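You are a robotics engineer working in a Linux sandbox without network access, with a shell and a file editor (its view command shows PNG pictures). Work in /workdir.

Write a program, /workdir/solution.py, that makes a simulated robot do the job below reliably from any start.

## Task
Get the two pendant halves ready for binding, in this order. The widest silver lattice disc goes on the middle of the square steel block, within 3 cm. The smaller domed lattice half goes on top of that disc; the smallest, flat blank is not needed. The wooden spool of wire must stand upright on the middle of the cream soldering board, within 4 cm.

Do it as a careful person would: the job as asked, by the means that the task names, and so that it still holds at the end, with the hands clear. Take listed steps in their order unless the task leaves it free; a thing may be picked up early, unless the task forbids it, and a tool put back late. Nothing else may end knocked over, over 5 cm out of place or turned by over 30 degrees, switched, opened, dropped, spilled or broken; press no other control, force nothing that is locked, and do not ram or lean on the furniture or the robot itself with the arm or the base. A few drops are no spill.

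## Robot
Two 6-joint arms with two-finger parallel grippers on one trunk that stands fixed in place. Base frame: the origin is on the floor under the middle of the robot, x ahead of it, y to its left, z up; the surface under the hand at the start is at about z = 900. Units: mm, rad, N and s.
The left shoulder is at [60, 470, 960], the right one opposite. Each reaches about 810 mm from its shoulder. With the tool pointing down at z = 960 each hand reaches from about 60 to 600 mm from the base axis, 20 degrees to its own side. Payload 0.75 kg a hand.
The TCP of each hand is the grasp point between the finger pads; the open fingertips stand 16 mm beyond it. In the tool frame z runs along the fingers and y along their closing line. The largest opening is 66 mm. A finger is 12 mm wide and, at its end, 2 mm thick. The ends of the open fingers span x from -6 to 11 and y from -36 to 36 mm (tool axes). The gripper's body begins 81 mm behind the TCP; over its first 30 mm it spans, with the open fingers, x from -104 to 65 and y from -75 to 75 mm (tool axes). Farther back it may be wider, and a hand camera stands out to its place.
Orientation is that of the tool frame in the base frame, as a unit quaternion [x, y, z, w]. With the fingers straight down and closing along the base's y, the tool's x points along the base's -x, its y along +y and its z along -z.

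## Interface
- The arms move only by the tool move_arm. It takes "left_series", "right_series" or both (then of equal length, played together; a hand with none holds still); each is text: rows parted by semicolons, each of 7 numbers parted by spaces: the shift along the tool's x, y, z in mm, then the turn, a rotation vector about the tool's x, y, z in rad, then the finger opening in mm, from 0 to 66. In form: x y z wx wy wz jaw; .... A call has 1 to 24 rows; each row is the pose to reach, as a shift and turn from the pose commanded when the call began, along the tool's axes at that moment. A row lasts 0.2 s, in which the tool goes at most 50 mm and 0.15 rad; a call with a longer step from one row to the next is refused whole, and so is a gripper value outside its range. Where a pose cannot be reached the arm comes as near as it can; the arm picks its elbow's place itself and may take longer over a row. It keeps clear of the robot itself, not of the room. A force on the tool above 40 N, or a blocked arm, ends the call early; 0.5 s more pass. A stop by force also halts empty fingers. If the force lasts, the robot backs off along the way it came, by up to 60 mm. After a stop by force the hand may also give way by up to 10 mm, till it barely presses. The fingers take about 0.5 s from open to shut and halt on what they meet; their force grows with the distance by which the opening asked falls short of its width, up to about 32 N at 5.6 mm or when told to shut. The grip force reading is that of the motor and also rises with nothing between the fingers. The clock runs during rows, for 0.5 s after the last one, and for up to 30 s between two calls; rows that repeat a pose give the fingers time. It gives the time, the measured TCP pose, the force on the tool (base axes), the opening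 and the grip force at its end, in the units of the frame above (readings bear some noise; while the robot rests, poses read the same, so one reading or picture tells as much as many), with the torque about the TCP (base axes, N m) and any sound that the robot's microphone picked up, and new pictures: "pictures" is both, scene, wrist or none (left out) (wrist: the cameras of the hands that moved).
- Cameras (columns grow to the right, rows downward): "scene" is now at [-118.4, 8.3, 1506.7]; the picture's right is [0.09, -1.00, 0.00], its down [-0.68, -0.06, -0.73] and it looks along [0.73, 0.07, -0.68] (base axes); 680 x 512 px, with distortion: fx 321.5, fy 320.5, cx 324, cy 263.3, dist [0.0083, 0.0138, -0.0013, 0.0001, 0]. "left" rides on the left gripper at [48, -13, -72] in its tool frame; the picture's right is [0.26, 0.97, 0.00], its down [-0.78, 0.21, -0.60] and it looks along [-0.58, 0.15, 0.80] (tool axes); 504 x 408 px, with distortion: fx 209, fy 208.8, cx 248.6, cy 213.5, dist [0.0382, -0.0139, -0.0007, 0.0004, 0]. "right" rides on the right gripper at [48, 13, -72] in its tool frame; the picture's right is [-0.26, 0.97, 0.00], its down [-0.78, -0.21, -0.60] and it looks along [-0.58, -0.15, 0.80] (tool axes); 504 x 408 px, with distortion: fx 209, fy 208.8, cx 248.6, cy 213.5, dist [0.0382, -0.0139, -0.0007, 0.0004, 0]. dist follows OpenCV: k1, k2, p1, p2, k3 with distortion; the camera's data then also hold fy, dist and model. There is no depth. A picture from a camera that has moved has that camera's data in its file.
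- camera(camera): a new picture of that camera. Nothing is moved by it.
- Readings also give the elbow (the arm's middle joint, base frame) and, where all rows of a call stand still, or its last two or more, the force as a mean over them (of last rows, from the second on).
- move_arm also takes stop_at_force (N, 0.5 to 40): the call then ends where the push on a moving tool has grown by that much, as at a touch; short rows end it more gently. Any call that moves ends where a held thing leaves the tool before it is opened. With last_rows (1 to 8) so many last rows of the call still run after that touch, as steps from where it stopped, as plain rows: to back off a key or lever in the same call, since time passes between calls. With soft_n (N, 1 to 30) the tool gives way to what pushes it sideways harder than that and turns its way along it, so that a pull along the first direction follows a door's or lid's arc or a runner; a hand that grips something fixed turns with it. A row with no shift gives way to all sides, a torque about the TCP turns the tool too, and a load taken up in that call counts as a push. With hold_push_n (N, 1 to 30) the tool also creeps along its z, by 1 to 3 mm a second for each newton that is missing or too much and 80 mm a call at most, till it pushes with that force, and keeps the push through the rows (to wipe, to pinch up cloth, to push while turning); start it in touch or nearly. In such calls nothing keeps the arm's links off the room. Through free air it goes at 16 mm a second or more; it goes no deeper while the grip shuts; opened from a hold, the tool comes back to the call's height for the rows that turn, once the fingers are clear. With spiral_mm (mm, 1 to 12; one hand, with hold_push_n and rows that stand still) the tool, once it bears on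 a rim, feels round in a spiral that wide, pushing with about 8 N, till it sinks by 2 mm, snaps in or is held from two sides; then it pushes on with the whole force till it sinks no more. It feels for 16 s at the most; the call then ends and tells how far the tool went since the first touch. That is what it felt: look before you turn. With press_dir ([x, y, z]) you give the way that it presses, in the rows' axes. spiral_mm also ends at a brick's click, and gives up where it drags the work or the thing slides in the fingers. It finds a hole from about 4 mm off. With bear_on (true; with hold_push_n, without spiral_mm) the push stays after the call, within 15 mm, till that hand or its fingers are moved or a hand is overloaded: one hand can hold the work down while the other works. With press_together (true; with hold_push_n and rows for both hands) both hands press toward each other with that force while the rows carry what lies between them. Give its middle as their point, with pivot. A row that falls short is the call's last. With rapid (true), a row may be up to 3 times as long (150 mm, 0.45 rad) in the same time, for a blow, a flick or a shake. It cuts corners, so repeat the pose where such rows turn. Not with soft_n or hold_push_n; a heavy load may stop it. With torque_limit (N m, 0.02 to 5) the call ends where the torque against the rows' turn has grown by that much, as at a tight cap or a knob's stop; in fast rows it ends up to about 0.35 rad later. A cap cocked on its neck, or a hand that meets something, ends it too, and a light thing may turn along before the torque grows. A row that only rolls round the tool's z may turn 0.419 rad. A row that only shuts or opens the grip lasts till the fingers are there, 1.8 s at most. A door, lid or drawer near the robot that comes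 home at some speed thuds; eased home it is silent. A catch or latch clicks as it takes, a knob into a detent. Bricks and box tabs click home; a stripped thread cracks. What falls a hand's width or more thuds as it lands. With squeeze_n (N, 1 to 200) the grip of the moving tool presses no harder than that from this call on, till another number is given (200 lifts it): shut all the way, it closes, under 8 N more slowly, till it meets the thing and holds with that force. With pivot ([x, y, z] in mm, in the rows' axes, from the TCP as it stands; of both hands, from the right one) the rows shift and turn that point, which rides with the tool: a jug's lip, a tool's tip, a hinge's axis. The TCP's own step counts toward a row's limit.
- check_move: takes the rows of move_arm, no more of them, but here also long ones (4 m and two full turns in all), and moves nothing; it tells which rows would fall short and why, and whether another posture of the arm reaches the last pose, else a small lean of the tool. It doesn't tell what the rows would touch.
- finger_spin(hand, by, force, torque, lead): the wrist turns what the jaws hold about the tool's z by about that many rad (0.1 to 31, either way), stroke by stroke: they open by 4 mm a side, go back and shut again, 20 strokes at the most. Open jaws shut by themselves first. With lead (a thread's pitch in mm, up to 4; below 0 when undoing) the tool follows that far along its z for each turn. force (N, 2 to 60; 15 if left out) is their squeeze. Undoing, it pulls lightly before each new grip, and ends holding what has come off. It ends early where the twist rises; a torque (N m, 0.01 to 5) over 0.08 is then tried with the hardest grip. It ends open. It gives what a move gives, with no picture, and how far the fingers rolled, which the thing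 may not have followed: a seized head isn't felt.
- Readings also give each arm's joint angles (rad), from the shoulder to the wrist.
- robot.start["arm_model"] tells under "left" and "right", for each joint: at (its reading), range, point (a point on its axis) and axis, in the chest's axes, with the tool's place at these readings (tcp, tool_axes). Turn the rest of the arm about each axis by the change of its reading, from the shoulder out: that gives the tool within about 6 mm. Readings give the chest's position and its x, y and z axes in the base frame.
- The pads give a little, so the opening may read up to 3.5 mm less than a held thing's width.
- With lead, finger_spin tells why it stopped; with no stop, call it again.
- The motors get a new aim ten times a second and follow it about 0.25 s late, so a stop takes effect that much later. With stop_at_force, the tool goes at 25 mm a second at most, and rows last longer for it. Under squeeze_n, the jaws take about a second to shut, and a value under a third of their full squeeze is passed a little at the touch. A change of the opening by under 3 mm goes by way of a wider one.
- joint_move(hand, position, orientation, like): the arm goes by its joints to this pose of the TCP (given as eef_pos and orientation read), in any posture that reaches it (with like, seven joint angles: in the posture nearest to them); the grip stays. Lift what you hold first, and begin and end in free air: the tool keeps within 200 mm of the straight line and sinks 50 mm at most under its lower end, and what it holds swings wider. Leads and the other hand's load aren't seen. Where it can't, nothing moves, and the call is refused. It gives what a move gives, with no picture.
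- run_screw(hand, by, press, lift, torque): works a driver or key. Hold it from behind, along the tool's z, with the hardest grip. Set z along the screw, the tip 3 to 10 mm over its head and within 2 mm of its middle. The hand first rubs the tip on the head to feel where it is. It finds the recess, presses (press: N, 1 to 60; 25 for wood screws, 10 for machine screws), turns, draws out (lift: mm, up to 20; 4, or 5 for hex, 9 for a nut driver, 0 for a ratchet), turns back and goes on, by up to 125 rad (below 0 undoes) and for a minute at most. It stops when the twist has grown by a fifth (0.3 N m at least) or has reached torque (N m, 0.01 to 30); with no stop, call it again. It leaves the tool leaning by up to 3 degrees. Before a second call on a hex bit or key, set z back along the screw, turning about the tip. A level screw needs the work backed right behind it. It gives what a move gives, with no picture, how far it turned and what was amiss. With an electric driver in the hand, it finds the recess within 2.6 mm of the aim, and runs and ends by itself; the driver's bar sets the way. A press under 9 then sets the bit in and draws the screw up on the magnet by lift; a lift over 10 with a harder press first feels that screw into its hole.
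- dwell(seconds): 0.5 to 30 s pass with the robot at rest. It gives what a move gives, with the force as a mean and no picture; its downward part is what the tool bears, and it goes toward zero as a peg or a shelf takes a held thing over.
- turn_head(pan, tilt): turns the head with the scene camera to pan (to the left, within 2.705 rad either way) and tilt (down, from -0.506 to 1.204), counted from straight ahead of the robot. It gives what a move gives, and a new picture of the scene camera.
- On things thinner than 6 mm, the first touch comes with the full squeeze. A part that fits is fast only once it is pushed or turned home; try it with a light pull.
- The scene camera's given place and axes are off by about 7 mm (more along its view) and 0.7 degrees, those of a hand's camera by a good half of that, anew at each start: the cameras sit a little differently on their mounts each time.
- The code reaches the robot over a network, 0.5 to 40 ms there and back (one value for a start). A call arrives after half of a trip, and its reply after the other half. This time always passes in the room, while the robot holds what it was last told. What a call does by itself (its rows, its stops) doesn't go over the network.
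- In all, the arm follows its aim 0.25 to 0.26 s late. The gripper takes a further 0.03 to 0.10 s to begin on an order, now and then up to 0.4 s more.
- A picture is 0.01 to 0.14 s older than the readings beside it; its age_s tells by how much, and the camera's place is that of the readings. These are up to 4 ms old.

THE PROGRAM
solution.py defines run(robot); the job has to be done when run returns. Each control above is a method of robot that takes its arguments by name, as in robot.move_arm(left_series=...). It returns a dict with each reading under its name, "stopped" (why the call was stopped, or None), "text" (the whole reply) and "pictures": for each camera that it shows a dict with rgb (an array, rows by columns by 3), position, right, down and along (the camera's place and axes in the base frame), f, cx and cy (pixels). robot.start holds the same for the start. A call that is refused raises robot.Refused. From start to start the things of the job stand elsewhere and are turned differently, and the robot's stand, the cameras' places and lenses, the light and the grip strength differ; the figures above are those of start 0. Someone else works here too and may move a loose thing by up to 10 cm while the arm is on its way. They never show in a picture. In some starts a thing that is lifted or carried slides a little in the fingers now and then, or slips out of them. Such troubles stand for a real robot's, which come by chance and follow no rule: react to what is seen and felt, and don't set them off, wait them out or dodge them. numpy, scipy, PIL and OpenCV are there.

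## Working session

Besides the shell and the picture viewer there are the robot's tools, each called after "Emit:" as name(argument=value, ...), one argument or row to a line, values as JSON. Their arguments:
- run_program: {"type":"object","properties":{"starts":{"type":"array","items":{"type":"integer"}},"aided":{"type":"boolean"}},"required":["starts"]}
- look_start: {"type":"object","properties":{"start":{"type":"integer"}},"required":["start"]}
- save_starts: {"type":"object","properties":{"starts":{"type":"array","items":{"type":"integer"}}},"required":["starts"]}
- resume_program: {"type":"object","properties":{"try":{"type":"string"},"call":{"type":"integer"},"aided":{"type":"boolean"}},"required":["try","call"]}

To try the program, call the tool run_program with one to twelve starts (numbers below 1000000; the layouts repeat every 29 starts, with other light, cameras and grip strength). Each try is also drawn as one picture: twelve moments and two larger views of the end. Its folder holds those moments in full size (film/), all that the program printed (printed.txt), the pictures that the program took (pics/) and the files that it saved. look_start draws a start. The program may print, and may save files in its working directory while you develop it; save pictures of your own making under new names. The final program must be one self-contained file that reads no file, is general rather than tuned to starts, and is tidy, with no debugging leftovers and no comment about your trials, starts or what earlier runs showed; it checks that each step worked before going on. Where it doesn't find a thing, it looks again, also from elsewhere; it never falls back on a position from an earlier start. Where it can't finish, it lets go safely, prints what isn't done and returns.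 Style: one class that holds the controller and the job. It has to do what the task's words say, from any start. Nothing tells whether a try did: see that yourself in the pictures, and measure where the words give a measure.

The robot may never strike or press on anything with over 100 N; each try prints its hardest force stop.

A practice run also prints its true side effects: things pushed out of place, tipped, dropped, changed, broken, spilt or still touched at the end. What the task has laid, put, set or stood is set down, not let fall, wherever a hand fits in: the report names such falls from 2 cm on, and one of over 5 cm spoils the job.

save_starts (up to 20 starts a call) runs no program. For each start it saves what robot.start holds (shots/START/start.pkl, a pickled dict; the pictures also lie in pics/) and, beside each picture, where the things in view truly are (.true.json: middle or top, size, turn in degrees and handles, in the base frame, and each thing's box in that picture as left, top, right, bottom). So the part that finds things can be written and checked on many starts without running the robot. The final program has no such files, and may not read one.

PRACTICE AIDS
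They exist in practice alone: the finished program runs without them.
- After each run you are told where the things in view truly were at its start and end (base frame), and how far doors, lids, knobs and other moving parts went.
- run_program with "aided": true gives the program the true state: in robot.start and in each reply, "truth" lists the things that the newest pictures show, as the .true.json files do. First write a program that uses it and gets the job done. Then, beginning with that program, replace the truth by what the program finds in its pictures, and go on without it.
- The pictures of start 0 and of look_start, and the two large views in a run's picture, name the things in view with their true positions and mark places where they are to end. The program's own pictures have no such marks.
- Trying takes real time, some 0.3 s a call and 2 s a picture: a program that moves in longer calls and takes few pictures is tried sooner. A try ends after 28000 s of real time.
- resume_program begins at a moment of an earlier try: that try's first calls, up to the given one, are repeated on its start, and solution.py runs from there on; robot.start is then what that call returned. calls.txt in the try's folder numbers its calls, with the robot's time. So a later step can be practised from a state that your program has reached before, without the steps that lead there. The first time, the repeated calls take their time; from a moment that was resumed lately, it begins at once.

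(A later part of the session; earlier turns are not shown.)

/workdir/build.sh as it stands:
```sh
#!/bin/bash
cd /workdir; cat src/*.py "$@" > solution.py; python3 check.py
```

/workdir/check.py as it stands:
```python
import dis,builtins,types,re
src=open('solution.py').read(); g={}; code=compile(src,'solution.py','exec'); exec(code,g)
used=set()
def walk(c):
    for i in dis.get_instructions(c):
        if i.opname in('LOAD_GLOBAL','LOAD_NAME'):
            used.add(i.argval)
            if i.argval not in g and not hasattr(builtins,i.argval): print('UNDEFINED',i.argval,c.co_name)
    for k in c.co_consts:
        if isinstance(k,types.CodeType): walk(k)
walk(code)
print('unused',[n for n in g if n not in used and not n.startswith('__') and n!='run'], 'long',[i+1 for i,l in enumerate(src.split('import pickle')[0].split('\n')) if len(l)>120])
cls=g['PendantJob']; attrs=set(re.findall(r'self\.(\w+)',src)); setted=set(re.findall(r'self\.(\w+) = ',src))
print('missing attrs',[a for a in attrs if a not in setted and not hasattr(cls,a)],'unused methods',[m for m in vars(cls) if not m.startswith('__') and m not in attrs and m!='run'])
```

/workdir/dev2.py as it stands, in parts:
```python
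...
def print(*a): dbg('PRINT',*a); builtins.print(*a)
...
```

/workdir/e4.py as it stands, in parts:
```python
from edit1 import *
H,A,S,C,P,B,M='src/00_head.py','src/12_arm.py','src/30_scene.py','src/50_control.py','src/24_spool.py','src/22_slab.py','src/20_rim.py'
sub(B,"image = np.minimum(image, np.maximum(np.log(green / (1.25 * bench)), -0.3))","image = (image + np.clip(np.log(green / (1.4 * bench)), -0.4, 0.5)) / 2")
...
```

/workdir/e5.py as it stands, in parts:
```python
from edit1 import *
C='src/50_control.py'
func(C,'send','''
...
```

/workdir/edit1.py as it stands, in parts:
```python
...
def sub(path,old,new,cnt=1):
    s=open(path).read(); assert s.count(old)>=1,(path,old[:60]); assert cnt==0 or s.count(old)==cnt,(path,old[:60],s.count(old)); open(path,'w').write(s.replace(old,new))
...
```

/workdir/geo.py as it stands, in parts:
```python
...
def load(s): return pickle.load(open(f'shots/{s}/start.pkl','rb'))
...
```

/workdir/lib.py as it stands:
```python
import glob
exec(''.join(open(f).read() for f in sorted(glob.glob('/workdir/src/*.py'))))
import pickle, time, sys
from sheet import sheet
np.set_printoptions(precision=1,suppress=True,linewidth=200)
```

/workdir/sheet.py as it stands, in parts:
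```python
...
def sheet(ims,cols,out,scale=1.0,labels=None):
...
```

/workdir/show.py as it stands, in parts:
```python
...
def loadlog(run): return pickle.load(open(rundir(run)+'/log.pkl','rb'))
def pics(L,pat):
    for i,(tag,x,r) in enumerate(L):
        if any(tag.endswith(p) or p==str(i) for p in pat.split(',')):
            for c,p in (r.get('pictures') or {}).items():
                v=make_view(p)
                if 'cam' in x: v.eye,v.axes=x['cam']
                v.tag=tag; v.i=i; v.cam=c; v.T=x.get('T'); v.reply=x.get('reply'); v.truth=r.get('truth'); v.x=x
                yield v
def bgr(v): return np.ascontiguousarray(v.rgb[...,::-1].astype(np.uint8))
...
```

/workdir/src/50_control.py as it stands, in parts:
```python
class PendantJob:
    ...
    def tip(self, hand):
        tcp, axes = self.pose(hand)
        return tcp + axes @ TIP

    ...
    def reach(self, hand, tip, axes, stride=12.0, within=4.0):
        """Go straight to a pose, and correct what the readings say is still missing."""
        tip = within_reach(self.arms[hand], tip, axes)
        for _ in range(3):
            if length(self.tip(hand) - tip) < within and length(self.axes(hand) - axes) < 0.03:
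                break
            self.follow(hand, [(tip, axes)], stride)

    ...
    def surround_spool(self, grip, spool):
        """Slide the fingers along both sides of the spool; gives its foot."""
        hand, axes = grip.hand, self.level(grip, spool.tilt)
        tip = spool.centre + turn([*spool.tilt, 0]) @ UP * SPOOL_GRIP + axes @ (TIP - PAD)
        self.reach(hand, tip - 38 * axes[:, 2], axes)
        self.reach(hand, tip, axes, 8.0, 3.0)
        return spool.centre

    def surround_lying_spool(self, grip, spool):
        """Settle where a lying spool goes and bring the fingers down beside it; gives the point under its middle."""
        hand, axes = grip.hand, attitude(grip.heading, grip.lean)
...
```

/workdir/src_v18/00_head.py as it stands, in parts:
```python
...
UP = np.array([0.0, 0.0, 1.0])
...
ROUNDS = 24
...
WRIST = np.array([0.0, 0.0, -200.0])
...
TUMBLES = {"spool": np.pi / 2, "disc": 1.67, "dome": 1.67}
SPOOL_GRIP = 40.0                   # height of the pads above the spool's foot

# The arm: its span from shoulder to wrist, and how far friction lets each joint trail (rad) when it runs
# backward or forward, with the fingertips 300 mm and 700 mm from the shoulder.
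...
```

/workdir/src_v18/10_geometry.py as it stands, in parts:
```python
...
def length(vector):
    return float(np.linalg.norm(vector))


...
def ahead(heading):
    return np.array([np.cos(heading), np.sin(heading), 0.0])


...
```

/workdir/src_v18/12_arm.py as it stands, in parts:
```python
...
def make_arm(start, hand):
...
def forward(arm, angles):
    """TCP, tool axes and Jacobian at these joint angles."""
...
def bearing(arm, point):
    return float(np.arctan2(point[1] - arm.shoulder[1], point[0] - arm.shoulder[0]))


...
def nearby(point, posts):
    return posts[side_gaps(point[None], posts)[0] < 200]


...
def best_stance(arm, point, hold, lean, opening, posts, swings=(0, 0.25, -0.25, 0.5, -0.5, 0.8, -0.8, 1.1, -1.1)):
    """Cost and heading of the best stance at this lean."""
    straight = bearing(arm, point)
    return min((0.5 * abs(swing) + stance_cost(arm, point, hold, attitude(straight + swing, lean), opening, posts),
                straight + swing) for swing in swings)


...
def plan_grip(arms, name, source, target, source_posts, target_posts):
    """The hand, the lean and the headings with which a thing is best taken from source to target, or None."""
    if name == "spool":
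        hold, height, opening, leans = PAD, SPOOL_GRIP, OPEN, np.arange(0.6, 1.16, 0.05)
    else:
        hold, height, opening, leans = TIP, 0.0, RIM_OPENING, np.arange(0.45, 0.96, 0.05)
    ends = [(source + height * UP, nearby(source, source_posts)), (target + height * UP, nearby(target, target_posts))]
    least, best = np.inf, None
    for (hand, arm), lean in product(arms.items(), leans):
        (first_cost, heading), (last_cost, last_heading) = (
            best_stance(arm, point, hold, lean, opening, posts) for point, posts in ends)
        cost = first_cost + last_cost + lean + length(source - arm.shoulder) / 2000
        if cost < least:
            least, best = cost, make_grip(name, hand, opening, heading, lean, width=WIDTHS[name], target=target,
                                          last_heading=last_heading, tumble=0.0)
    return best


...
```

```bash
cd /workdir; n=$(grep -n "dome is" runs/025_start159/debug.txt | head -1 | cut -d: -f1); sed -n "$n,+30p" runs/025_start159/debug.txt | grep -v -e park -e find_slab -e read_scene | cut -c1-130 | head -22; cat > q8.py <<'E'
from show import *
L=loadlog('25:159'); V=list(pics(L,'examine_spool,survey')); k=[i for i,v in enumerate(V) if 'examine' in v.tag][0]
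sheet([cv2.resize(bgr(v),(504,380)) for v in V[k:k+2]],2,'v/b.png',1.0)
a=make_arm(L[0][2],'left'); print(a.points,a.tcp,a.at); 
for q4 in (0.035,0.085,0.15,0.2,0.28): 
    p,R,_=forward(a,np.array([0,1.2,q4,0,.4,0])); w=p+R@WRIST-a.shoulder; print(q4,length(w),w)
E
python3 q8.py; python3 - <<'E'
import glob,re,numpy as np,json
D=[]
for s in range(29):
    T=json.load(open(f'/workdir/shots/{s}/pics/000_scene.true.json'))['things']
    p=[t for t in T if t['name']=='binding wire spool'][0]['centre']; D.append(round(min(np.hypot(p[0]-60,p[1]-y) for y in(470,-470))))
print(sorted(D))
E
```

```text
PRINT The dome is 9 mm from the middle of the block.
   * plan_grip spool left cost - lean 0.95 head -0.62 -1.27
  83 sight_spool/look_down_on/follow l [ 530.   153.4 1041.4] F [-16.8, 11.5, -7.1] 65.9
  84 sight_spool/look_down_on/follow l [ 591.3   90.7 1016.1] F [-19.9, 15.3, -7.3] 65.9
  85 picture
   * find_spool [658.7  44.6 896.1] tilt [ 2.8 -1.5] seen 0.71 score 2.32
   * plan_grip spool left cost - lean 0.95 head -0.62 -1.27
  86 examine_spool/follow l [627.2  64.3 979.6] F [5.5, -1.8, 6.1] 65.9
  87 picture
   * find_spool [659.9  42.6 898.3] tilt [ 0.5 -2.5] seen 0.62 score 2.22
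  88 surround_spool/reach/follow l [639.5  54.2 944.4] F [-19.9, 15.8, -0.4] 65.9
  89 surround_spool/reach/follow l [664.9  37.4 920.2] F [-27.2, 19.1, -2.4] 65.9
  90 surround_spool/reach/follow l [665.8  37.6 924.9] F [-15.6, 11.4, -3.5] 65.9
  91 grasp/set_jaw l [665.5  34.8 927.1] F [-9.8, 6.4, -2.0] 0.0
  92 grasp/release/set_jaw l [665.9  34.9 928. ] F [11.9, -9.3, 2.4] 65.9
  93 release/reach/follow l [636.9  55.4 971. ] F [24.4, -17.3, 1.1] 65.9
PRINT Trouble: the fingers, 0 mm apart, do not hold the spool.
   * plan_grip None
   * plan_grip spool left cost - lean 0.60 head -0.90 -1.02
   * plan_grip None
   * plan_grip spool left cost - lean 0.60 head -0.86 -1.02
[[  60.1  470.1  912. ]
 [  60.1  470.1  960. ]
 [ 112.2  409.  1255.1]
 [ 240.3  258.6 1285.9]
 [ 304.4  183.4 1301.2]
 [ 303.5  184.1 1196.5]] [ 302.8  184.8 1101.5] [0.9 0.1 1.3 0.  1.7 0.9]
0.035 603.5099073296548 [584.1   0.  152. ]
0.085 604.5401803536804 [588.6   0.  137.7]
0.15 605.3146895687865 [593.5   0.  118.9]
0.2 605.475498025355 [596.4   0.  104.2]
0.28 604.9458432147006 [599.6   0.   80.4]
[523, 572, 583, 630, 631, 634, 635, 641, 645, 647, 648, 649, 660, 661, 661, 670, 678, 682, 684, 686, 686, 696, 710, 720, 725, 728, 732, 740, 745]
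```

View /workdir/v/b.png

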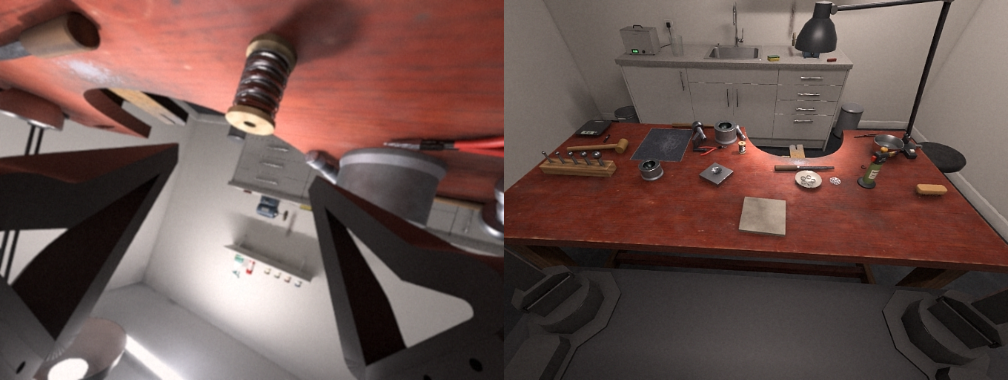

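```bash
cd /workdir && cat > e.py <<'E'
from edit1 import *
A='src/12_arm.py'; C='src/50_control.py'
sub('src/00_head.py','''SPOOL_GRIP = 40.0                   # height of the pads above the spool's foot
''','''SPOOL_GRIP = 40.0                   # height of the pads above the spool's foot
SPOOL_REACH = 770.0                 # a spool farther from the shoulder is taken with the very fingertips
''')
sub(A,'''    ends = [(source + height * UP, nearby(source, source_posts)), (target + height * UP, nearby(target, target_posts))]
    least, best = np.inf, None
    for (hand, arm), lean in product(arms.items(), leans):
        (first_cost, heading), (last_cost, last_heading) = (
            best_stance(arm, point, hold, lean, opening, posts) for point, posts in ends)
        cost = first_cost + last_cost + lean + length(source - arm.shoulder) / 2000
''','''    source_posts, target_posts = nearby(source, source_posts), nearby(target, target_posts)
    least, best = np.inf, None
    for (hand, arm), lean in product(arms.items(), leans):
        distance = length((source - arm.shoulder)[:2])
        short = np.clip(distance - SPOOL_REACH, 0, 55) * (name == "spool")
        (first_cost, heading), (last_cost, last_heading) = (
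            best_stance(arm, point + height * UP, hold, lean, opening, posts)
            for point, posts in ((source - short * ahead(bearing(arm, source)), source_posts), (target, target_posts)))
        cost = first_cost + last_cost + lean + distance / 2000 + short / 5
''')
sub(C,'''        self.reach(hand, tip, axes, 8.0, 3.0)
        return spool.centre
''','''        self.reach(hand, tip, axes, 8.0, 3.0)
        if length(self.tip(hand) - tip) > 20:
            raise RuntimeError("the fingers do not reach around the spool")
        return spool.centre
''')
E
python3 e.py; bash build.sh dev2.py
```

```text
unused ['NAMES'] long []
missing attrs [] unused methods []
```

Emit:
run_program(
  starts=[159],
  aided=true,
)

```text
start 159: the program ran to its end; ended at 186 s after 132 calls; force stops 0; side effects: none; picture: runs/026_start159/film.png
truly, at the start (base frame, mm): part-formed pendant half middle [377.0, 261.0, 902.0], turned 94.0 degrees; steel bench block top [564.0, 154.0, 920.0], turned 52.0 degrees; finished pendant half middle [329.0, 98.0, 904.0], turned 117.0 degrees; binding wire spool middle [653.0, 47.0, 925.0], turned -167.0 degrees; soldering board top [364.0, -38.0, 914.0], turned -6.0 degrees; soldering board middle [364.0, -38.0, 907.0], turned -4.0 degrees; steel bench block middle [564.0, 154.0, 910.0], turned 58.0 degrees; silver ring middle [543.0, -198.0, 906.0], turned -90.0 degrees; silver ring middle [535.0, -222.0, 906.0], turned -90.0 degrees; parts dish middle [555.0, -215.0, 909.0], turned -90.0 degrees; silver ring middle [567.0, -198.0, 906.0], turned -90.0 degrees; silver ring middle [555.0, -236.0, 906.0], turned -90.0 degrees; silver ring middle [575.0, -222.0, 906.0], turned -90.0 degrees; medium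 doming die middle [560.0, 420.0, 926.0], turned -90.0 degrees; hand file middle [630.0, -210.0, 911.0], turned -86.0 degrees; pendant blank middle [565.0, -325.0, 901.0], turned -90.0 degrees
truly, at the end (base frame, mm): part-formed pendant half middle [567.0, 153.0, 922.0], turned 95.0 degrees; steel bench block top [564.0, 154.0, 920.0], turned 52.0 degrees; finished pendant half middle [569.0, 155.0, 926.0], turned 135.0 degrees; binding wire spool middle [360.0, -48.0, 939.0], turned 158.0 degrees; soldering board top [364.0, -38.0, 914.0], turned -6.0 degrees; nail brush middle [512.0, -650.0, 917.0], turned -90.0 degrees; smaller ball punch middle [560.0, 720.0, 952.0], turned -90.0 degrees; small ball punch middle [560.0, 668.0, 953.0], turned -90.0 degrees; slim ball punch middle [560.0, 772.0, 951.0], turned -90.0 degrees; medium ball punch middle [560.0, 616.0, 955.0], turned -90.0 degrees; smallest ball punch middle [560.0, 824.0, 950.0], turned -90.0 degrees; punch rack middle [560.0, 720.0, 920.0], turned -90.0 degrees; gas knob middle [560.0, -445.0, 1056.0], turned to 0.0 degrees (shut 0.0, open 90.0)
truly, parts that move: gas knob turns from 0 (shut) to 90 (open) degrees: 0 at the start, 0 to 0 on the way, 0 at the end; chain-nose pliers handle turns from 0 (shut) to 28 (open) degrees: 0 at the start, 0 to 0 on the way, 0 at the end
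Trouble: looking for the disc at [384. 268.] showed nothing.
The disc is 4 mm from the middle of the block.
The dome is 12 mm from the middle of the block.
The spool is 12 mm from the middle of the board.
The job is done.
```

```bash
cd /workdir && sed -n 92,95p runs/025_start159/calls.txt | cut -c1-100; cat > mkres.py <<'E'
from show import *
L=loadlog(sys.argv[1]); n=int(sys.argv[2]); cmd={h:(c[0].tolist(),c[1].tolist()) for h,c in L[n+1][1]['cmd'].items()}
open('hook_res.py','w').write(f'''MODEL={L[0][2]["arm_model"]!r}
_run=run
def run(robot):
    robot.start.setdefault('arm_model',MODEL); _run(robot)
def hook(j,R):
    global ROUNDS; ROUNDS=5
    j.command={{h:(np.array(c[0]),np.array(c[1])) for h,c in {cmd!r}.items()}}; j.done={sys.argv[3].split(',')!r}
''')
print(L[n][0],L[n+1][0])
E
python3 mkres.py 25:159 93 disc,dome; bash build.sh dev2.py hook_res.py
```

```text
92 132.6 s move_arm
93 134.3 s move_arm
94 135.5 s move_arm
95 140.8 s move_arm
move_arm:release/reach/follow move_arm:survey/park/follow
unused ['NAMES', 'hook'] long []
missing attrs [] unused methods []
```

Emit:
resume_program(
  try="025_start159",
  call=93,
  aided=true,
)

```text
start 159: the program ran to its end; ended at 315 s after 112 calls; force stops 11, the hardest at 40 N; side effects: none; picture: runs/027_start159/film.png
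truly, at the start (base frame, mm): part-formed pendant half middle [377.0, 261.0, 902.0], turned 94.0 degrees; steel bench block top [564.0, 154.0, 920.0], turned 52.0 degrees; finished pendant half middle [329.0, 98.0, 904.0], turned 117.0 degrees; binding wire spool middle [653.0, 47.0, 925.0], turned -167.0 degrees; soldering board top [364.0, -38.0, 914.0], turned -6.0 degrees; soldering board middle [364.0, -38.0, 907.0], turned -4.0 degrees; steel bench block middle [564.0, 154.0, 910.0], turned 58.0 degrees; silver ring middle [543.0, -198.0, 906.0], turned -90.0 degrees; silver ring middle [535.0, -222.0, 906.0], turned -90.0 degrees; parts dish middle [555.0, -215.0, 909.0], turned -90.0 degrees; silver ring middle [567.0, -198.0, 906.0], turned -90.0 degrees; silver ring middle [555.0, -236.0, 906.0], turned -90.0 degrees; silver ring middle [575.0, -222.0, 906.0], turned -90.0 degrees; medium doming die middle [560.0, 420.0, 926.0], turned -90.0 degrees; hand file middle [630.0, -210.0, 911.0], turned -86.0 degrees; pendant blank middle [565.0, -325.0, 901.0], turned -90.0 degrees
truly, at the end (base frame, mm): part-formed pendant half middle [567.0, 151.0, 922.0], turned 96.0 degrees; steel bench block top [564.0, 154.0, 920.0], turned 52.0 degrees; finished pendant half middle [568.0, 152.0, 926.0], turned 137.0 degrees; binding wire spool middle [750.0, 69.0, 925.0], turned -166.0 degrees; soldering board top [364.0, -38.0, 914.0], turned -6.0 degrees; nail brush middle [512.0, -650.0, 917.0], turned -90.0 degrees; smaller ball punch middle [560.0, 720.0, 952.0], turned -90.0 degrees; small ball punch middle [560.0, 668.0, 953.0], turned -90.0 degrees; slim ball punch middle [560.0, 772.0, 951.0], turned -90.0 degrees; medium ball punch middle [560.0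, 616.0, 955.0], turned -90.0 degrees; smallest ball punch middle [560.0, 824.0, 950.0], turned -90.0 degrees; punch rack middle [560.0, 720.0, 920.0], turned -90.0 degrees
truly, parts that move: gas knob turns from 0 (shut) to 90 (open) degrees: 0 at the start, 0 to 0 on the way, 0 at the end; chain-nose pliers handle turns from 0 (shut) to 28 (open) degrees: 0 at the start, 0 to 0 on the way, 0 at the end; spark button slides from 0 (shut) to 5 (open) mm: -0 at the start, -0 to -0 on the way, -0 at the end
Trouble: stopped in row 4 (left hand): the force on the tool passed its limit at 40 N (the readings are from after the stop); the commanded pose is now the measured one.
Trouble: stopped in row 6 (left hand): the force on the tool passed its limit at 40 N (the readings are from after the stop); the commanded pose is now the measured one.
Trouble: stopped in row 6 (left hand): the force on the tool passed its limit at 40 N (the readings are from after the stop); the commanded pose is now the measured one.
Trouble: stopped in row 6 (left hand): the force on the tool passed its limit at 40 N (the readings are from after the stop); the commanded pose is now the measured one.
Trouble: stopped in row 6 (left hand): the force on the tool passed its limit at 40 N (the readings are from after the stop); the commanded pose is now the measured one.
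Trouble: looking for the spool at [754.  66.] showed nothing.
Trouble: no hand can take the spool from [740.  66.] to its place.
Not done: placing the spool
```

```bash
cd /workdir && sed 's/  */ /g' runs/027_start159/debug.txt | grep -v -e read_scene -e find_slab | cut -c1-120 | head -44; cat > q9.py <<'E'
from show import *
L=loadlog('27:159'); a=make_arm(L[0][2],'left')
for i,(t,x,r) in enumerate(L):
    if 'left_series' in x.get('kw',{}):
        R=Rotation.from_quat(r['left_orientation']).as_matrix(); print(i,r['left_joint angles'],round(length(r['left_eef_pos']+R@WRIST-a.shoulder)),x['kw']['left_series'].count(';')+1,(r['stopped'] or '')[:18])
print([q[2]['text'][:500] for q in L if q[2].get('stopped')][0])
E
python3 q9.py
```

```text
 1 survey/park/follow l [ 634.6 54.4 1020.8] F [-2.4, 2.5, -8.7] 65.9
 2 survey/park/follow l [ 286.9 625.4 1120.8] F [11.9, 8.0, 8.9] 65.9
 3 survey/park/follow l [ 217. 715.3 1117.3] F [-6.5, -10.4, -11.2] 65.9
 4 survey/park/follow r [ 268. -652.4 1118. ] F [10.6, -9.3, 9.5] 65.9
 5 survey/park/follow r [ 213.9 -718.3 1117. ] F [-6.9, 10.8, -9.5] 65.9
 * plan_grip spool left cost - lean 1.15 head -0.54 -2.12
 7 sight_spool/look_down_on/follow l [ 559.6 184. 1047. ] F [-16.1, 9.5, -7.3] 65.9
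 8 sight_spool/look_down_on/follow l [ 652.3 113.2 1015.3] F [-23.5, 14.2, -5.9] 65.9
 * calibrate_mount [ 48.8 -12.1 -74.9] 0.39
 9 picture
 * find_spool [744.2 58.7 898.4] tilt [ 3.3 -1. ] seen 0.69 score 2.03
 * plan_grip spool left cost - lean 1.15 head -0.54 -2.12
 10 examine_spool/follow l [709.1 79.5 998.8] F [-26.1, 16.4, -2.4] 65.9
 * calibrate_mount [ 49.1 -12.1 -74.5] 0.69
 11 picture
 * find_spool [733.2 59.1 900. ] tilt [ 1.9 -1.7] seen 0.61 score 2.03
 12 surround_spool/reach/follow l [711.1 68.4 941. ] F [7.5, -4.3, 5.7] 65.9
 13 surround_spool/reach/follow l [711.3 68.8 940.9] F [-17.2, 11.8, -4.3] 65.9
 14 surround_spool/reach/follow l [712.1 67.8 945.7] F [6.5, -5.3, -6.2] 65.9
 15 surround_spool/reach/follow l [735. 56.3 922.6] F [-29.7, 18.9, -0.4] 65.9
 16 surround_spool/reach/follow l [734.7 56.5 930.8] F [-25.6, 17.5, -1.2] 65.9
 17 surround_spool/reach/follow l [734.8 56.7 933.3] F [-19.0, 12.7, 0.0] 65.9
PRINT Trouble: stopped in row 4 (left hand): the force on the tool passed its limit at 40 N (the readings are from after
 18 survey/park/follow l [ 720.3 65.2 1037.9] F [30.5, -21.3, 2.4] 65.9
 19 survey/park/follow l [ 319.3 583.2 1119.7] F [12.7, 5.1, 9.3] 65.9
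 20 survey/park/follow l [ 213.7 718.3 1112.5] F [-5.9, -10.7, -11.3] 65.9
 * plan_grip spool left cost - lean 1.15 head -0.54 -2.12
 22 sight_spool/look_down_on/follow l [ 557.9 186. 1051.3] F [-17.0, 9.8, -6.6] 65.9
 23 sight_spool/look_down_on/follow l [ 650.5 114.2 1020.9] F [-23.0, 14.2, -6.4] 65.9
 24 picture
 * find_spool [743. 58.7 898.5] tilt [ 3.5 -1.3] seen 0.75 score 2.00
 * plan_grip spool left cost - lean 1.15 head -0.54 -2.13
 25 examine_spool/follow l [ 706.2 80.5 1010.4] F [-25.3, 16.1, -3.1] 65.9
 26 picture
 * find_spool [733. 59.9 901. ] tilt [ 2.4 -1.6] seen 0.58 score 2.00
 27 surround_spool/reach/follow l [710. 67.7 948.4] F [-15.8, 11.1, 2.6] 65.9
 28 surround_spool/reach/follow l [734.4 56.8 932.2] F [-30.6, 20.2, 0.9] 65.9
 29 grasp/set_jaw l [735.9 57.3 933.7] F [1.1, -1.1, 4.8] 31.0
 T binding w [746.0, 66.0, 927.0] 0
 * plan_carry top 978 first [735.9 57.3 954.5] mid [557.9 44.6 976. ] end [394.6 33. 978.2]
 30 carry/reach/follow l [733.4 58.9 967.1] F [23.3, -15.8, -2.7] 31.0
 T binding w [743.0, 67.0, 960.0] 1
 31 carry/reach/follow l [732.5 58.6 959.2] F [-26.7, 17.2, -1.0] 31.0
 T binding w [742.0, 67.0, 952.0] 0
1 [0.634, 0.686, 0.0, 0.895, -0.038, 0.602, 0.012] 569 3 
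2 [-0.613, -0.211, 0.0, 1.541, 0.016, 1.831, -0.01] 474 24 
3 [-1.012, -0.154, 0.0, 1.496, 0.016, 1.829, -0.009] 482 4 
7 [0.518, 0.354, 0.0, 1.183, 0.005, 1.005, 0.023] 533 24 
8 [0.541, 0.679, 0.0, 0.862, 0.007, 0.757, 0.002] 572 4 
10 [0.541, 0.846, 0.0, 0.782, -0.002, 0.374, -0.002] 580 4 
12 [0.56, 0.929, 0.0, 0.827, -0.112, 0.241, 0.08] 576 5 
13 [0.564, 0.929, 0.0, 0.822, -0.155, 0.251, 0.12] 576 1 
14 [0.562, 0.927, 0.0, 0.822, -0.136, 0.239, 0.105] 576 1 
15 [0.559, 1.15, 0.0, 0.447, -0.072, 0.407, 0.038] 601 4 
16 [0.56, 1.133, 0.0, 0.459, -0.094, 0.405, 0.052] 600 1 stopped in row 1 (
17 [0.56, 1.115, 0.0, 0.499, -0.106, 0.367, 0.061] 599 4 stopped in row 4 (
18 [0.56, 0.939, 0.0, 0.515, -0.08, 0.49, 0.037] 598 6 
19 [-0.429, -0.194, 0.0, 1.527, 0.024, 1.817, -0.024] 476 24 
20 [-1.037, -0.155, 0.0, 1.513, 0.03, 1.812, -0.037] 479 6 
22 [0.517, 0.33, 0.0, 1.218, 0.005, 0.974, 0.016] 529 24 
23 [0.541, 0.658, 0.0, 0.887, 0.005, 0.74, -0.007] 570 4 
25 [0.543, 0.815, 0.0, 0.819, -0.003, 0.344, 0.003] 576 4 
27 [0.565, 0.913, 0.0, 0.843, -0.155, 0.227, 0.11] 574 6 
28 [0.559, 1.117, 0.0, 0.494, -0.087, 0.374, 0.042] 599 5 
29 [0.557, 1.126, 0.0, 0.473, -0.079, 0.384, 0.035] 600 3 
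30 [0.557, 1.07, 0.0, 0.485, -0.073, 0.41, 0.033] 599 3 
31 [0.557, 1.079, 0.0, 0.483, -0.059, 0.419, 0.016] 599 2 
32 [0.55, 1.026, 0.0, 0.588, 0.017, 0.36, -0.072] 594 24 stopped in row 3 (
33 [0.55, 1.004, 0.0, 0.618, 0.101, 0.356, -0.169] 592 24 stopped in row 6 (
34 [0.55, 1.005, 0.0, 0.618, 0.098, 0.356, -0.168] 592 3 
35 [0.55, 1.011, 0.0, 0.642, 0.11, 0.312, -0.18] 590 1 
36 [0.562, 1.07, 0.0, 0.466, -0.075, 0.436, 0.026] 600 5 
37 [0.559, 1.066, 0.0, 0.478, -0.059, 0.426, 0.017] 599 1 
38 [0.562, 1.087, 0.0, 0.457, -0.089, 0.447, 0.044] 600 1 
39 [0.562, 1.108, 0.0, 0.429, -0.089, 0.456, 0.044] 602 2 
40 [0.562, 1.122, 0.0, 0.414, -0.089, 0.457, 0.044] 602 2 
41 [0.562, 1.136, 0.0, 0.398, -0.087, 0.459, 0.042] 603 2 
42 [0.562, 1.129, 0.0, 0.436, -0.089, 0.429, 0.044] 601 2 
43 [0.562, 1.129, 0.0, 0.443, -0.089, 0.419, 0.044] 601 2 
44 [0.562, 1.127, 0.0, 0.466, -0.091, 0.403, 0.045] 600 1 
45 [0.562, 1.127, 0.0, 0.464, -0.091, 0.401, 0.045] 600 1 
46 [0.562, 1.127, 0.0, 0.468, -0.091, 0.396, 0.045] 600 1 
47 [0.562, 1.127, 0.0, 0.468, -0.091, 0.396, 0.045] 600 1 
48 [0.562, 1.127, 0.0, 0.471, -0.091, 0.389, 0.045] 600 1 
49 [0.56, 1.127, 0.0, 0.466, -0.091, 0.396, 0.045] 600 2 
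50 [0.56, 1.129, 0.0, 0.464, -0.08, 0.403, 0.035] 600 3 
51 [0.562, 1.059, 0.0, 0.583, -0.099, 0.347, 0.056] 594 6 stopped in row 3 (
52 [0.56, 1.038, 0.0, 0.606, -0.094, 0.337, 0.045] 593 9 stopped in row 6 (
53 [0.56, 0.956, 0.0, 0.511, -0.056, 0.49, 0.003] 598 5 
54 [-0.424, -0.202, 0.0, 1.548, 0.021, 1.805, -0.021] 473 24 
55 [-1.028, -0.164, 0.0, 1.529, 0.028, 1.803, -0.026] 476 6 
57 [0.515, 0.346, 0.0, 1.204, 0.0, 0.979, 0.016] 530 24 
58 [0.534, 0.674, 0.0, 0.869, 0.009, 0.744, -0.009] 572 4 
60 [0.539, 0.831, 0.0, 0.808, 0.003, 0.333, -0.007] 577 4 
62 [0.557, 0.929, 0.0, 0.829, -0.138, 0.229, 0.098] 576 6 
63 [0.555, 1.138, 0.0, 0.471, -0.087, 0.384, 0.044] 600 4 
64 [0.555, 1.14, 0.0, 0.454, -0.093, 0.394, 0.047] 601 1 
65 [0.555, 1.14, 0.0, 0.452, -0.094, 0.398, 0.049] 601 3 
66 [0.555, 1.094, 0.0, 0.473, -0.073, 0.41, 0.028] 600 3 
67 [0.552, 1.058, 0.0, 0.524, -0.045, 0.387, 0.0] 597 24 stopped in row 2 (
68 [0.552, 1.025, 0.0, 0.586, 0.031, 0.363, -0.101] 594 24 stopped in row 6 (
69 [0.552, 1.026, 0.0, 0.585, 0.03, 0.363, -0.099] 594 3 
70 [0.552, 1.037, 0.0, 0.606, 0.054, 0.325, -0.131] 593 1 
71 [0.555, 1.079, 0.0, 0.457, -0.084, 0.442, 0.038] 600 5 
72 [0.555, 1.072, 0.0, 0.466, -0.087, 0.44, 0.038] 600 1 stopped in row 1 (
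73 [0.555, 1.07, 0.0, 0.48, -0.082, 0.433, 0.038] 600 2 
74 [0.555, 1.073, 0.0, 0.452, -0.077, 0.442, 0.033] 601 2 
75 [0.555, 1.07, 0.0, 0.459, -0.077, 0.429, 0.033] 600 1 
76 [0.553, 1.07, 0.0, 0.469, -0.077, 0.417, 0.033] 600 1 
77 [0.553, 1.07, 0.0, 0.469, -0.079, 0.412, 0.033] 600 1 
78 [0.553, 1.068, 0.0, 0.494, -0.086, 0.393, 0.04] 599 1 
79 [0.553, 1.07, 0.0, 0.483, -0.084, 0.394, 0.04] 599 2 
80 [0.553, 1.072, 0.0, 0.483, -0.082, 0.389, 0.038] 599 1 
81 [0.553, 1.072, 0.0, 0.496, -0.086, 0.372, 0.042] 599 1 
82 [0.553, 1.084, 0.0, 0.496, -0.086, 0.37, 0.042] 599 2 
83 [0.553, 1.087, 0.0, 0.496, -0.087, 0.363, 0.044] 599 2 
84 [0.553, 1.091, 0.0, 0.501, -0.093, 0.349, 0.049] 598 1 
85 [0.553, 1.091, 0.0, 0.504, -0.096, 0.34, 0.051] 598 2 
86 [0.553, 1.096, 0.0, 0.508, -0.098, 0.332, 0.054] 598 1 
87 [0.553, 1.094, 0.0, 0.539, -0.106, 0.309, 0.063] 597 2 
88 [0.553, 1.098, 0.0, 0.539, -0.108, 0.305, 0.066] 596 2 
89 [0.553, 1.096, 0.0, 0.552, -0.117, 0.29, 0.075] 596 1 
90 [0.553, 1.103, 0.0, 0.552, -0.117, 0.286, 0.075] 596 1 
91 [0.553, 1.107, 0.0, 0.552, -0.117, 0.283, 0.075] 596 1 
92 [0.553, 1.105, 0.0, 0.559, -0.124, 0.272, 0.082] 596 1 
93 [0.553, 1.107, 0.0, 0.559, -0.126, 0.271, 0.082] 596 1 
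94 [0.553, 1.107, 0.0, 0.559, -0.127, 0.269, 0.084] 596 1 
95 [0.553, 1.107, 0.0, 0.56, -0.129, 0.265, 0.086] 596 1 
96 [0.553, 1.107, 0.0, 0.56, -0.127, 0.265, 0.084] 596 2 
97 [0.553, 1.107, 0.0, 0.559, -0.126, 0.276, 0.084] 596 3 
98 [0.553, 1.066, 0.0, 0.635, -0.152, 0.239, 0.112] 591 7 stopped in row 3 (
99 [0.555, 1.047, 0.0, 0.658, -0.157, 0.232, 0.115] 590 10 stopped in row 6 (
100 [0.555, 0.965, 0.0, 0.518, -0.084, 0.433, 0.042] 598 6 
101 [-0.428, -0.209, 0.0, 1.557, 0.026, 1.798, -0.023] 471 24 
102 [-1.042, -0.159, 0.0, 1.527, 0.03, 1.799, -0.035] 477 6 
104 [0.508, 0.347, 0.0, 1.199, -0.002, 0.981, 0.019] 532 24 
105 [0.525, 0.679, 0.0, 0.86, 0.007, 0.745, -0.005] 573 4 
107 [0.529, 0.84, 0.0, 0.787, 0.003, 0.353, -0.005] 579 4 
109 [-0.328, -0.182, 0.0, 1.531, 0.021, 1.801, -0.024] 476 24 
110 [-1.035, -0.166, 0.0, 1.536, 0.031, 1.801, -0.03] 475 7 
time: 167.5
left_eef_pos: [723.8, 62.3, 944.7]
left_orientation: [0.236, 0.806, -0.126, 0.528]
left_force: [-25.6, 17.5, -1.2]
left_torque: [-0.09, -0.32, -0.04]
left_finger_gap: 65.9
left_grip_force: 0.1
left_joint angles: [0.56, 1.133, 0.0, 0.459, -0.094, 0.405, 0.052]
left_elbow: [311.9, 311.9, 1033.0]
right_eef_pos: [218.4, -727.7, 1134.5]
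right_orientation: [0.482, 0.876, 0.008, -0.009]
right_force: [-1.5, 1.7, -3.1]
right_torque: [-0.33, -0.14, 0.03]
right_finger_gap: 65.9
right_grip_force
```

```bash
cd /workdir && ls && wc -l src/*.py && diff -r src src_v18; cat build.sh
```

```text
__pycache__
base_exp.py
brief.sh
build.sh
check.py
dev1.py
dev2.py
e.py
e1.py
e2.py
e3.py
e4.py
e5.py
edit1.py
geo.py
hook_drop.py
hook_flip.py
hook_rel.py
hook_res.py
hook_tip.py
hook_tip2.py
kin.py
leads.npy
leads2.npy
lib.py
lying.pkl
m1.txt
m2.txt
mkres.py
mock.py
mont.py
old_rim.py
pics
q1.py
q2.py
q3.py
q4.py
q5.py
q6.py
q7.py
q8.py
q9.py
runs
sheet.py
shots
show.py
sinks.py
slabviews.pkl
slides.py
solution.py
src
src_v10
src_v11
src_v12
src_v13
src_v14
src_v15
src_v16
src_v17
src_v18
src_v9
start0
summ.py
t1.py
t10.py
t11.py
t12.py
t13.py
t14.py
t15.py
t16.py
t17.py
t18.py
t19.py
t2.py
t20.py
t21.py
t22.py
t23.py
t24.py
t25.py
t26.py
t27.py
t28.py
t29.py
t3.py
t30.py
t31.py
t32.py
t33.py
t34.py
t35.py
t36.py
t37.py
t38.py
t39.py
t4.py
t40.py
t41.py
t42.py
t43.py
t44.py
t45.py
t46.py
t47.py
t48.py
t5.py
t6.py
t7.py
t8.py
t9.py
v
vis.py
   54 src/00_head.py
  103 src/10_geometry.py
  252 src/12_arm.py
   37 src/15_fingers.py
   77 src/18_outline.py
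   54 src/20_rim.py
   48 src/22_slab.py
  100 src/24_spool.py
  108 src/30_scene.py
  581 src/50_control.py
    4 src/90_run.py
 1418 total
diff -r src/00_head.py src_v18/00_head.py
44d43
< SPOOL_REACH = 770.0                 # a spool farther from the shoulder is taken with the very fingertips
diff -r src/12_arm.py src_v18/12_arm.py
175c175
<     source_posts, target_posts = nearby(source, source_posts), nearby(target, target_posts)
---
>     ends = [(source + height * UP, nearby(source, source_posts)), (target + height * UP, nearby(target, target_posts))]
178,179d177
<         distance = length((source - arm.shoulder)[:2])
<         short = np.clip(distance - SPOOL_REACH, 0, 55) * (name == "spool")
181,183c179,180
<             best_stance(arm, point + height * UP, hold, lean, opening, posts)
<             for point, posts in ((source - short * ahead(bearing(arm, source)), source_posts), (target, target_posts)))
<         cost = first_cost + last_cost + lean + distance / 2000 + short / 5
---
>             best_stance(arm, point, hold, lean, opening, posts) for point, posts in ends)
>         cost = first_cost + last_cost + lean + length(source - arm.shoulder) / 2000
diff -r src/50_control.py src_v18/50_control.py
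374,375d373
<         if length(self.tip(hand) - tip) > 20:
<             raise RuntimeError("the fingers do not reach around the spool")
#!/bin/bash
cd /workdir; cat src/*.py "$@" > solution.py; python3 check.py
```

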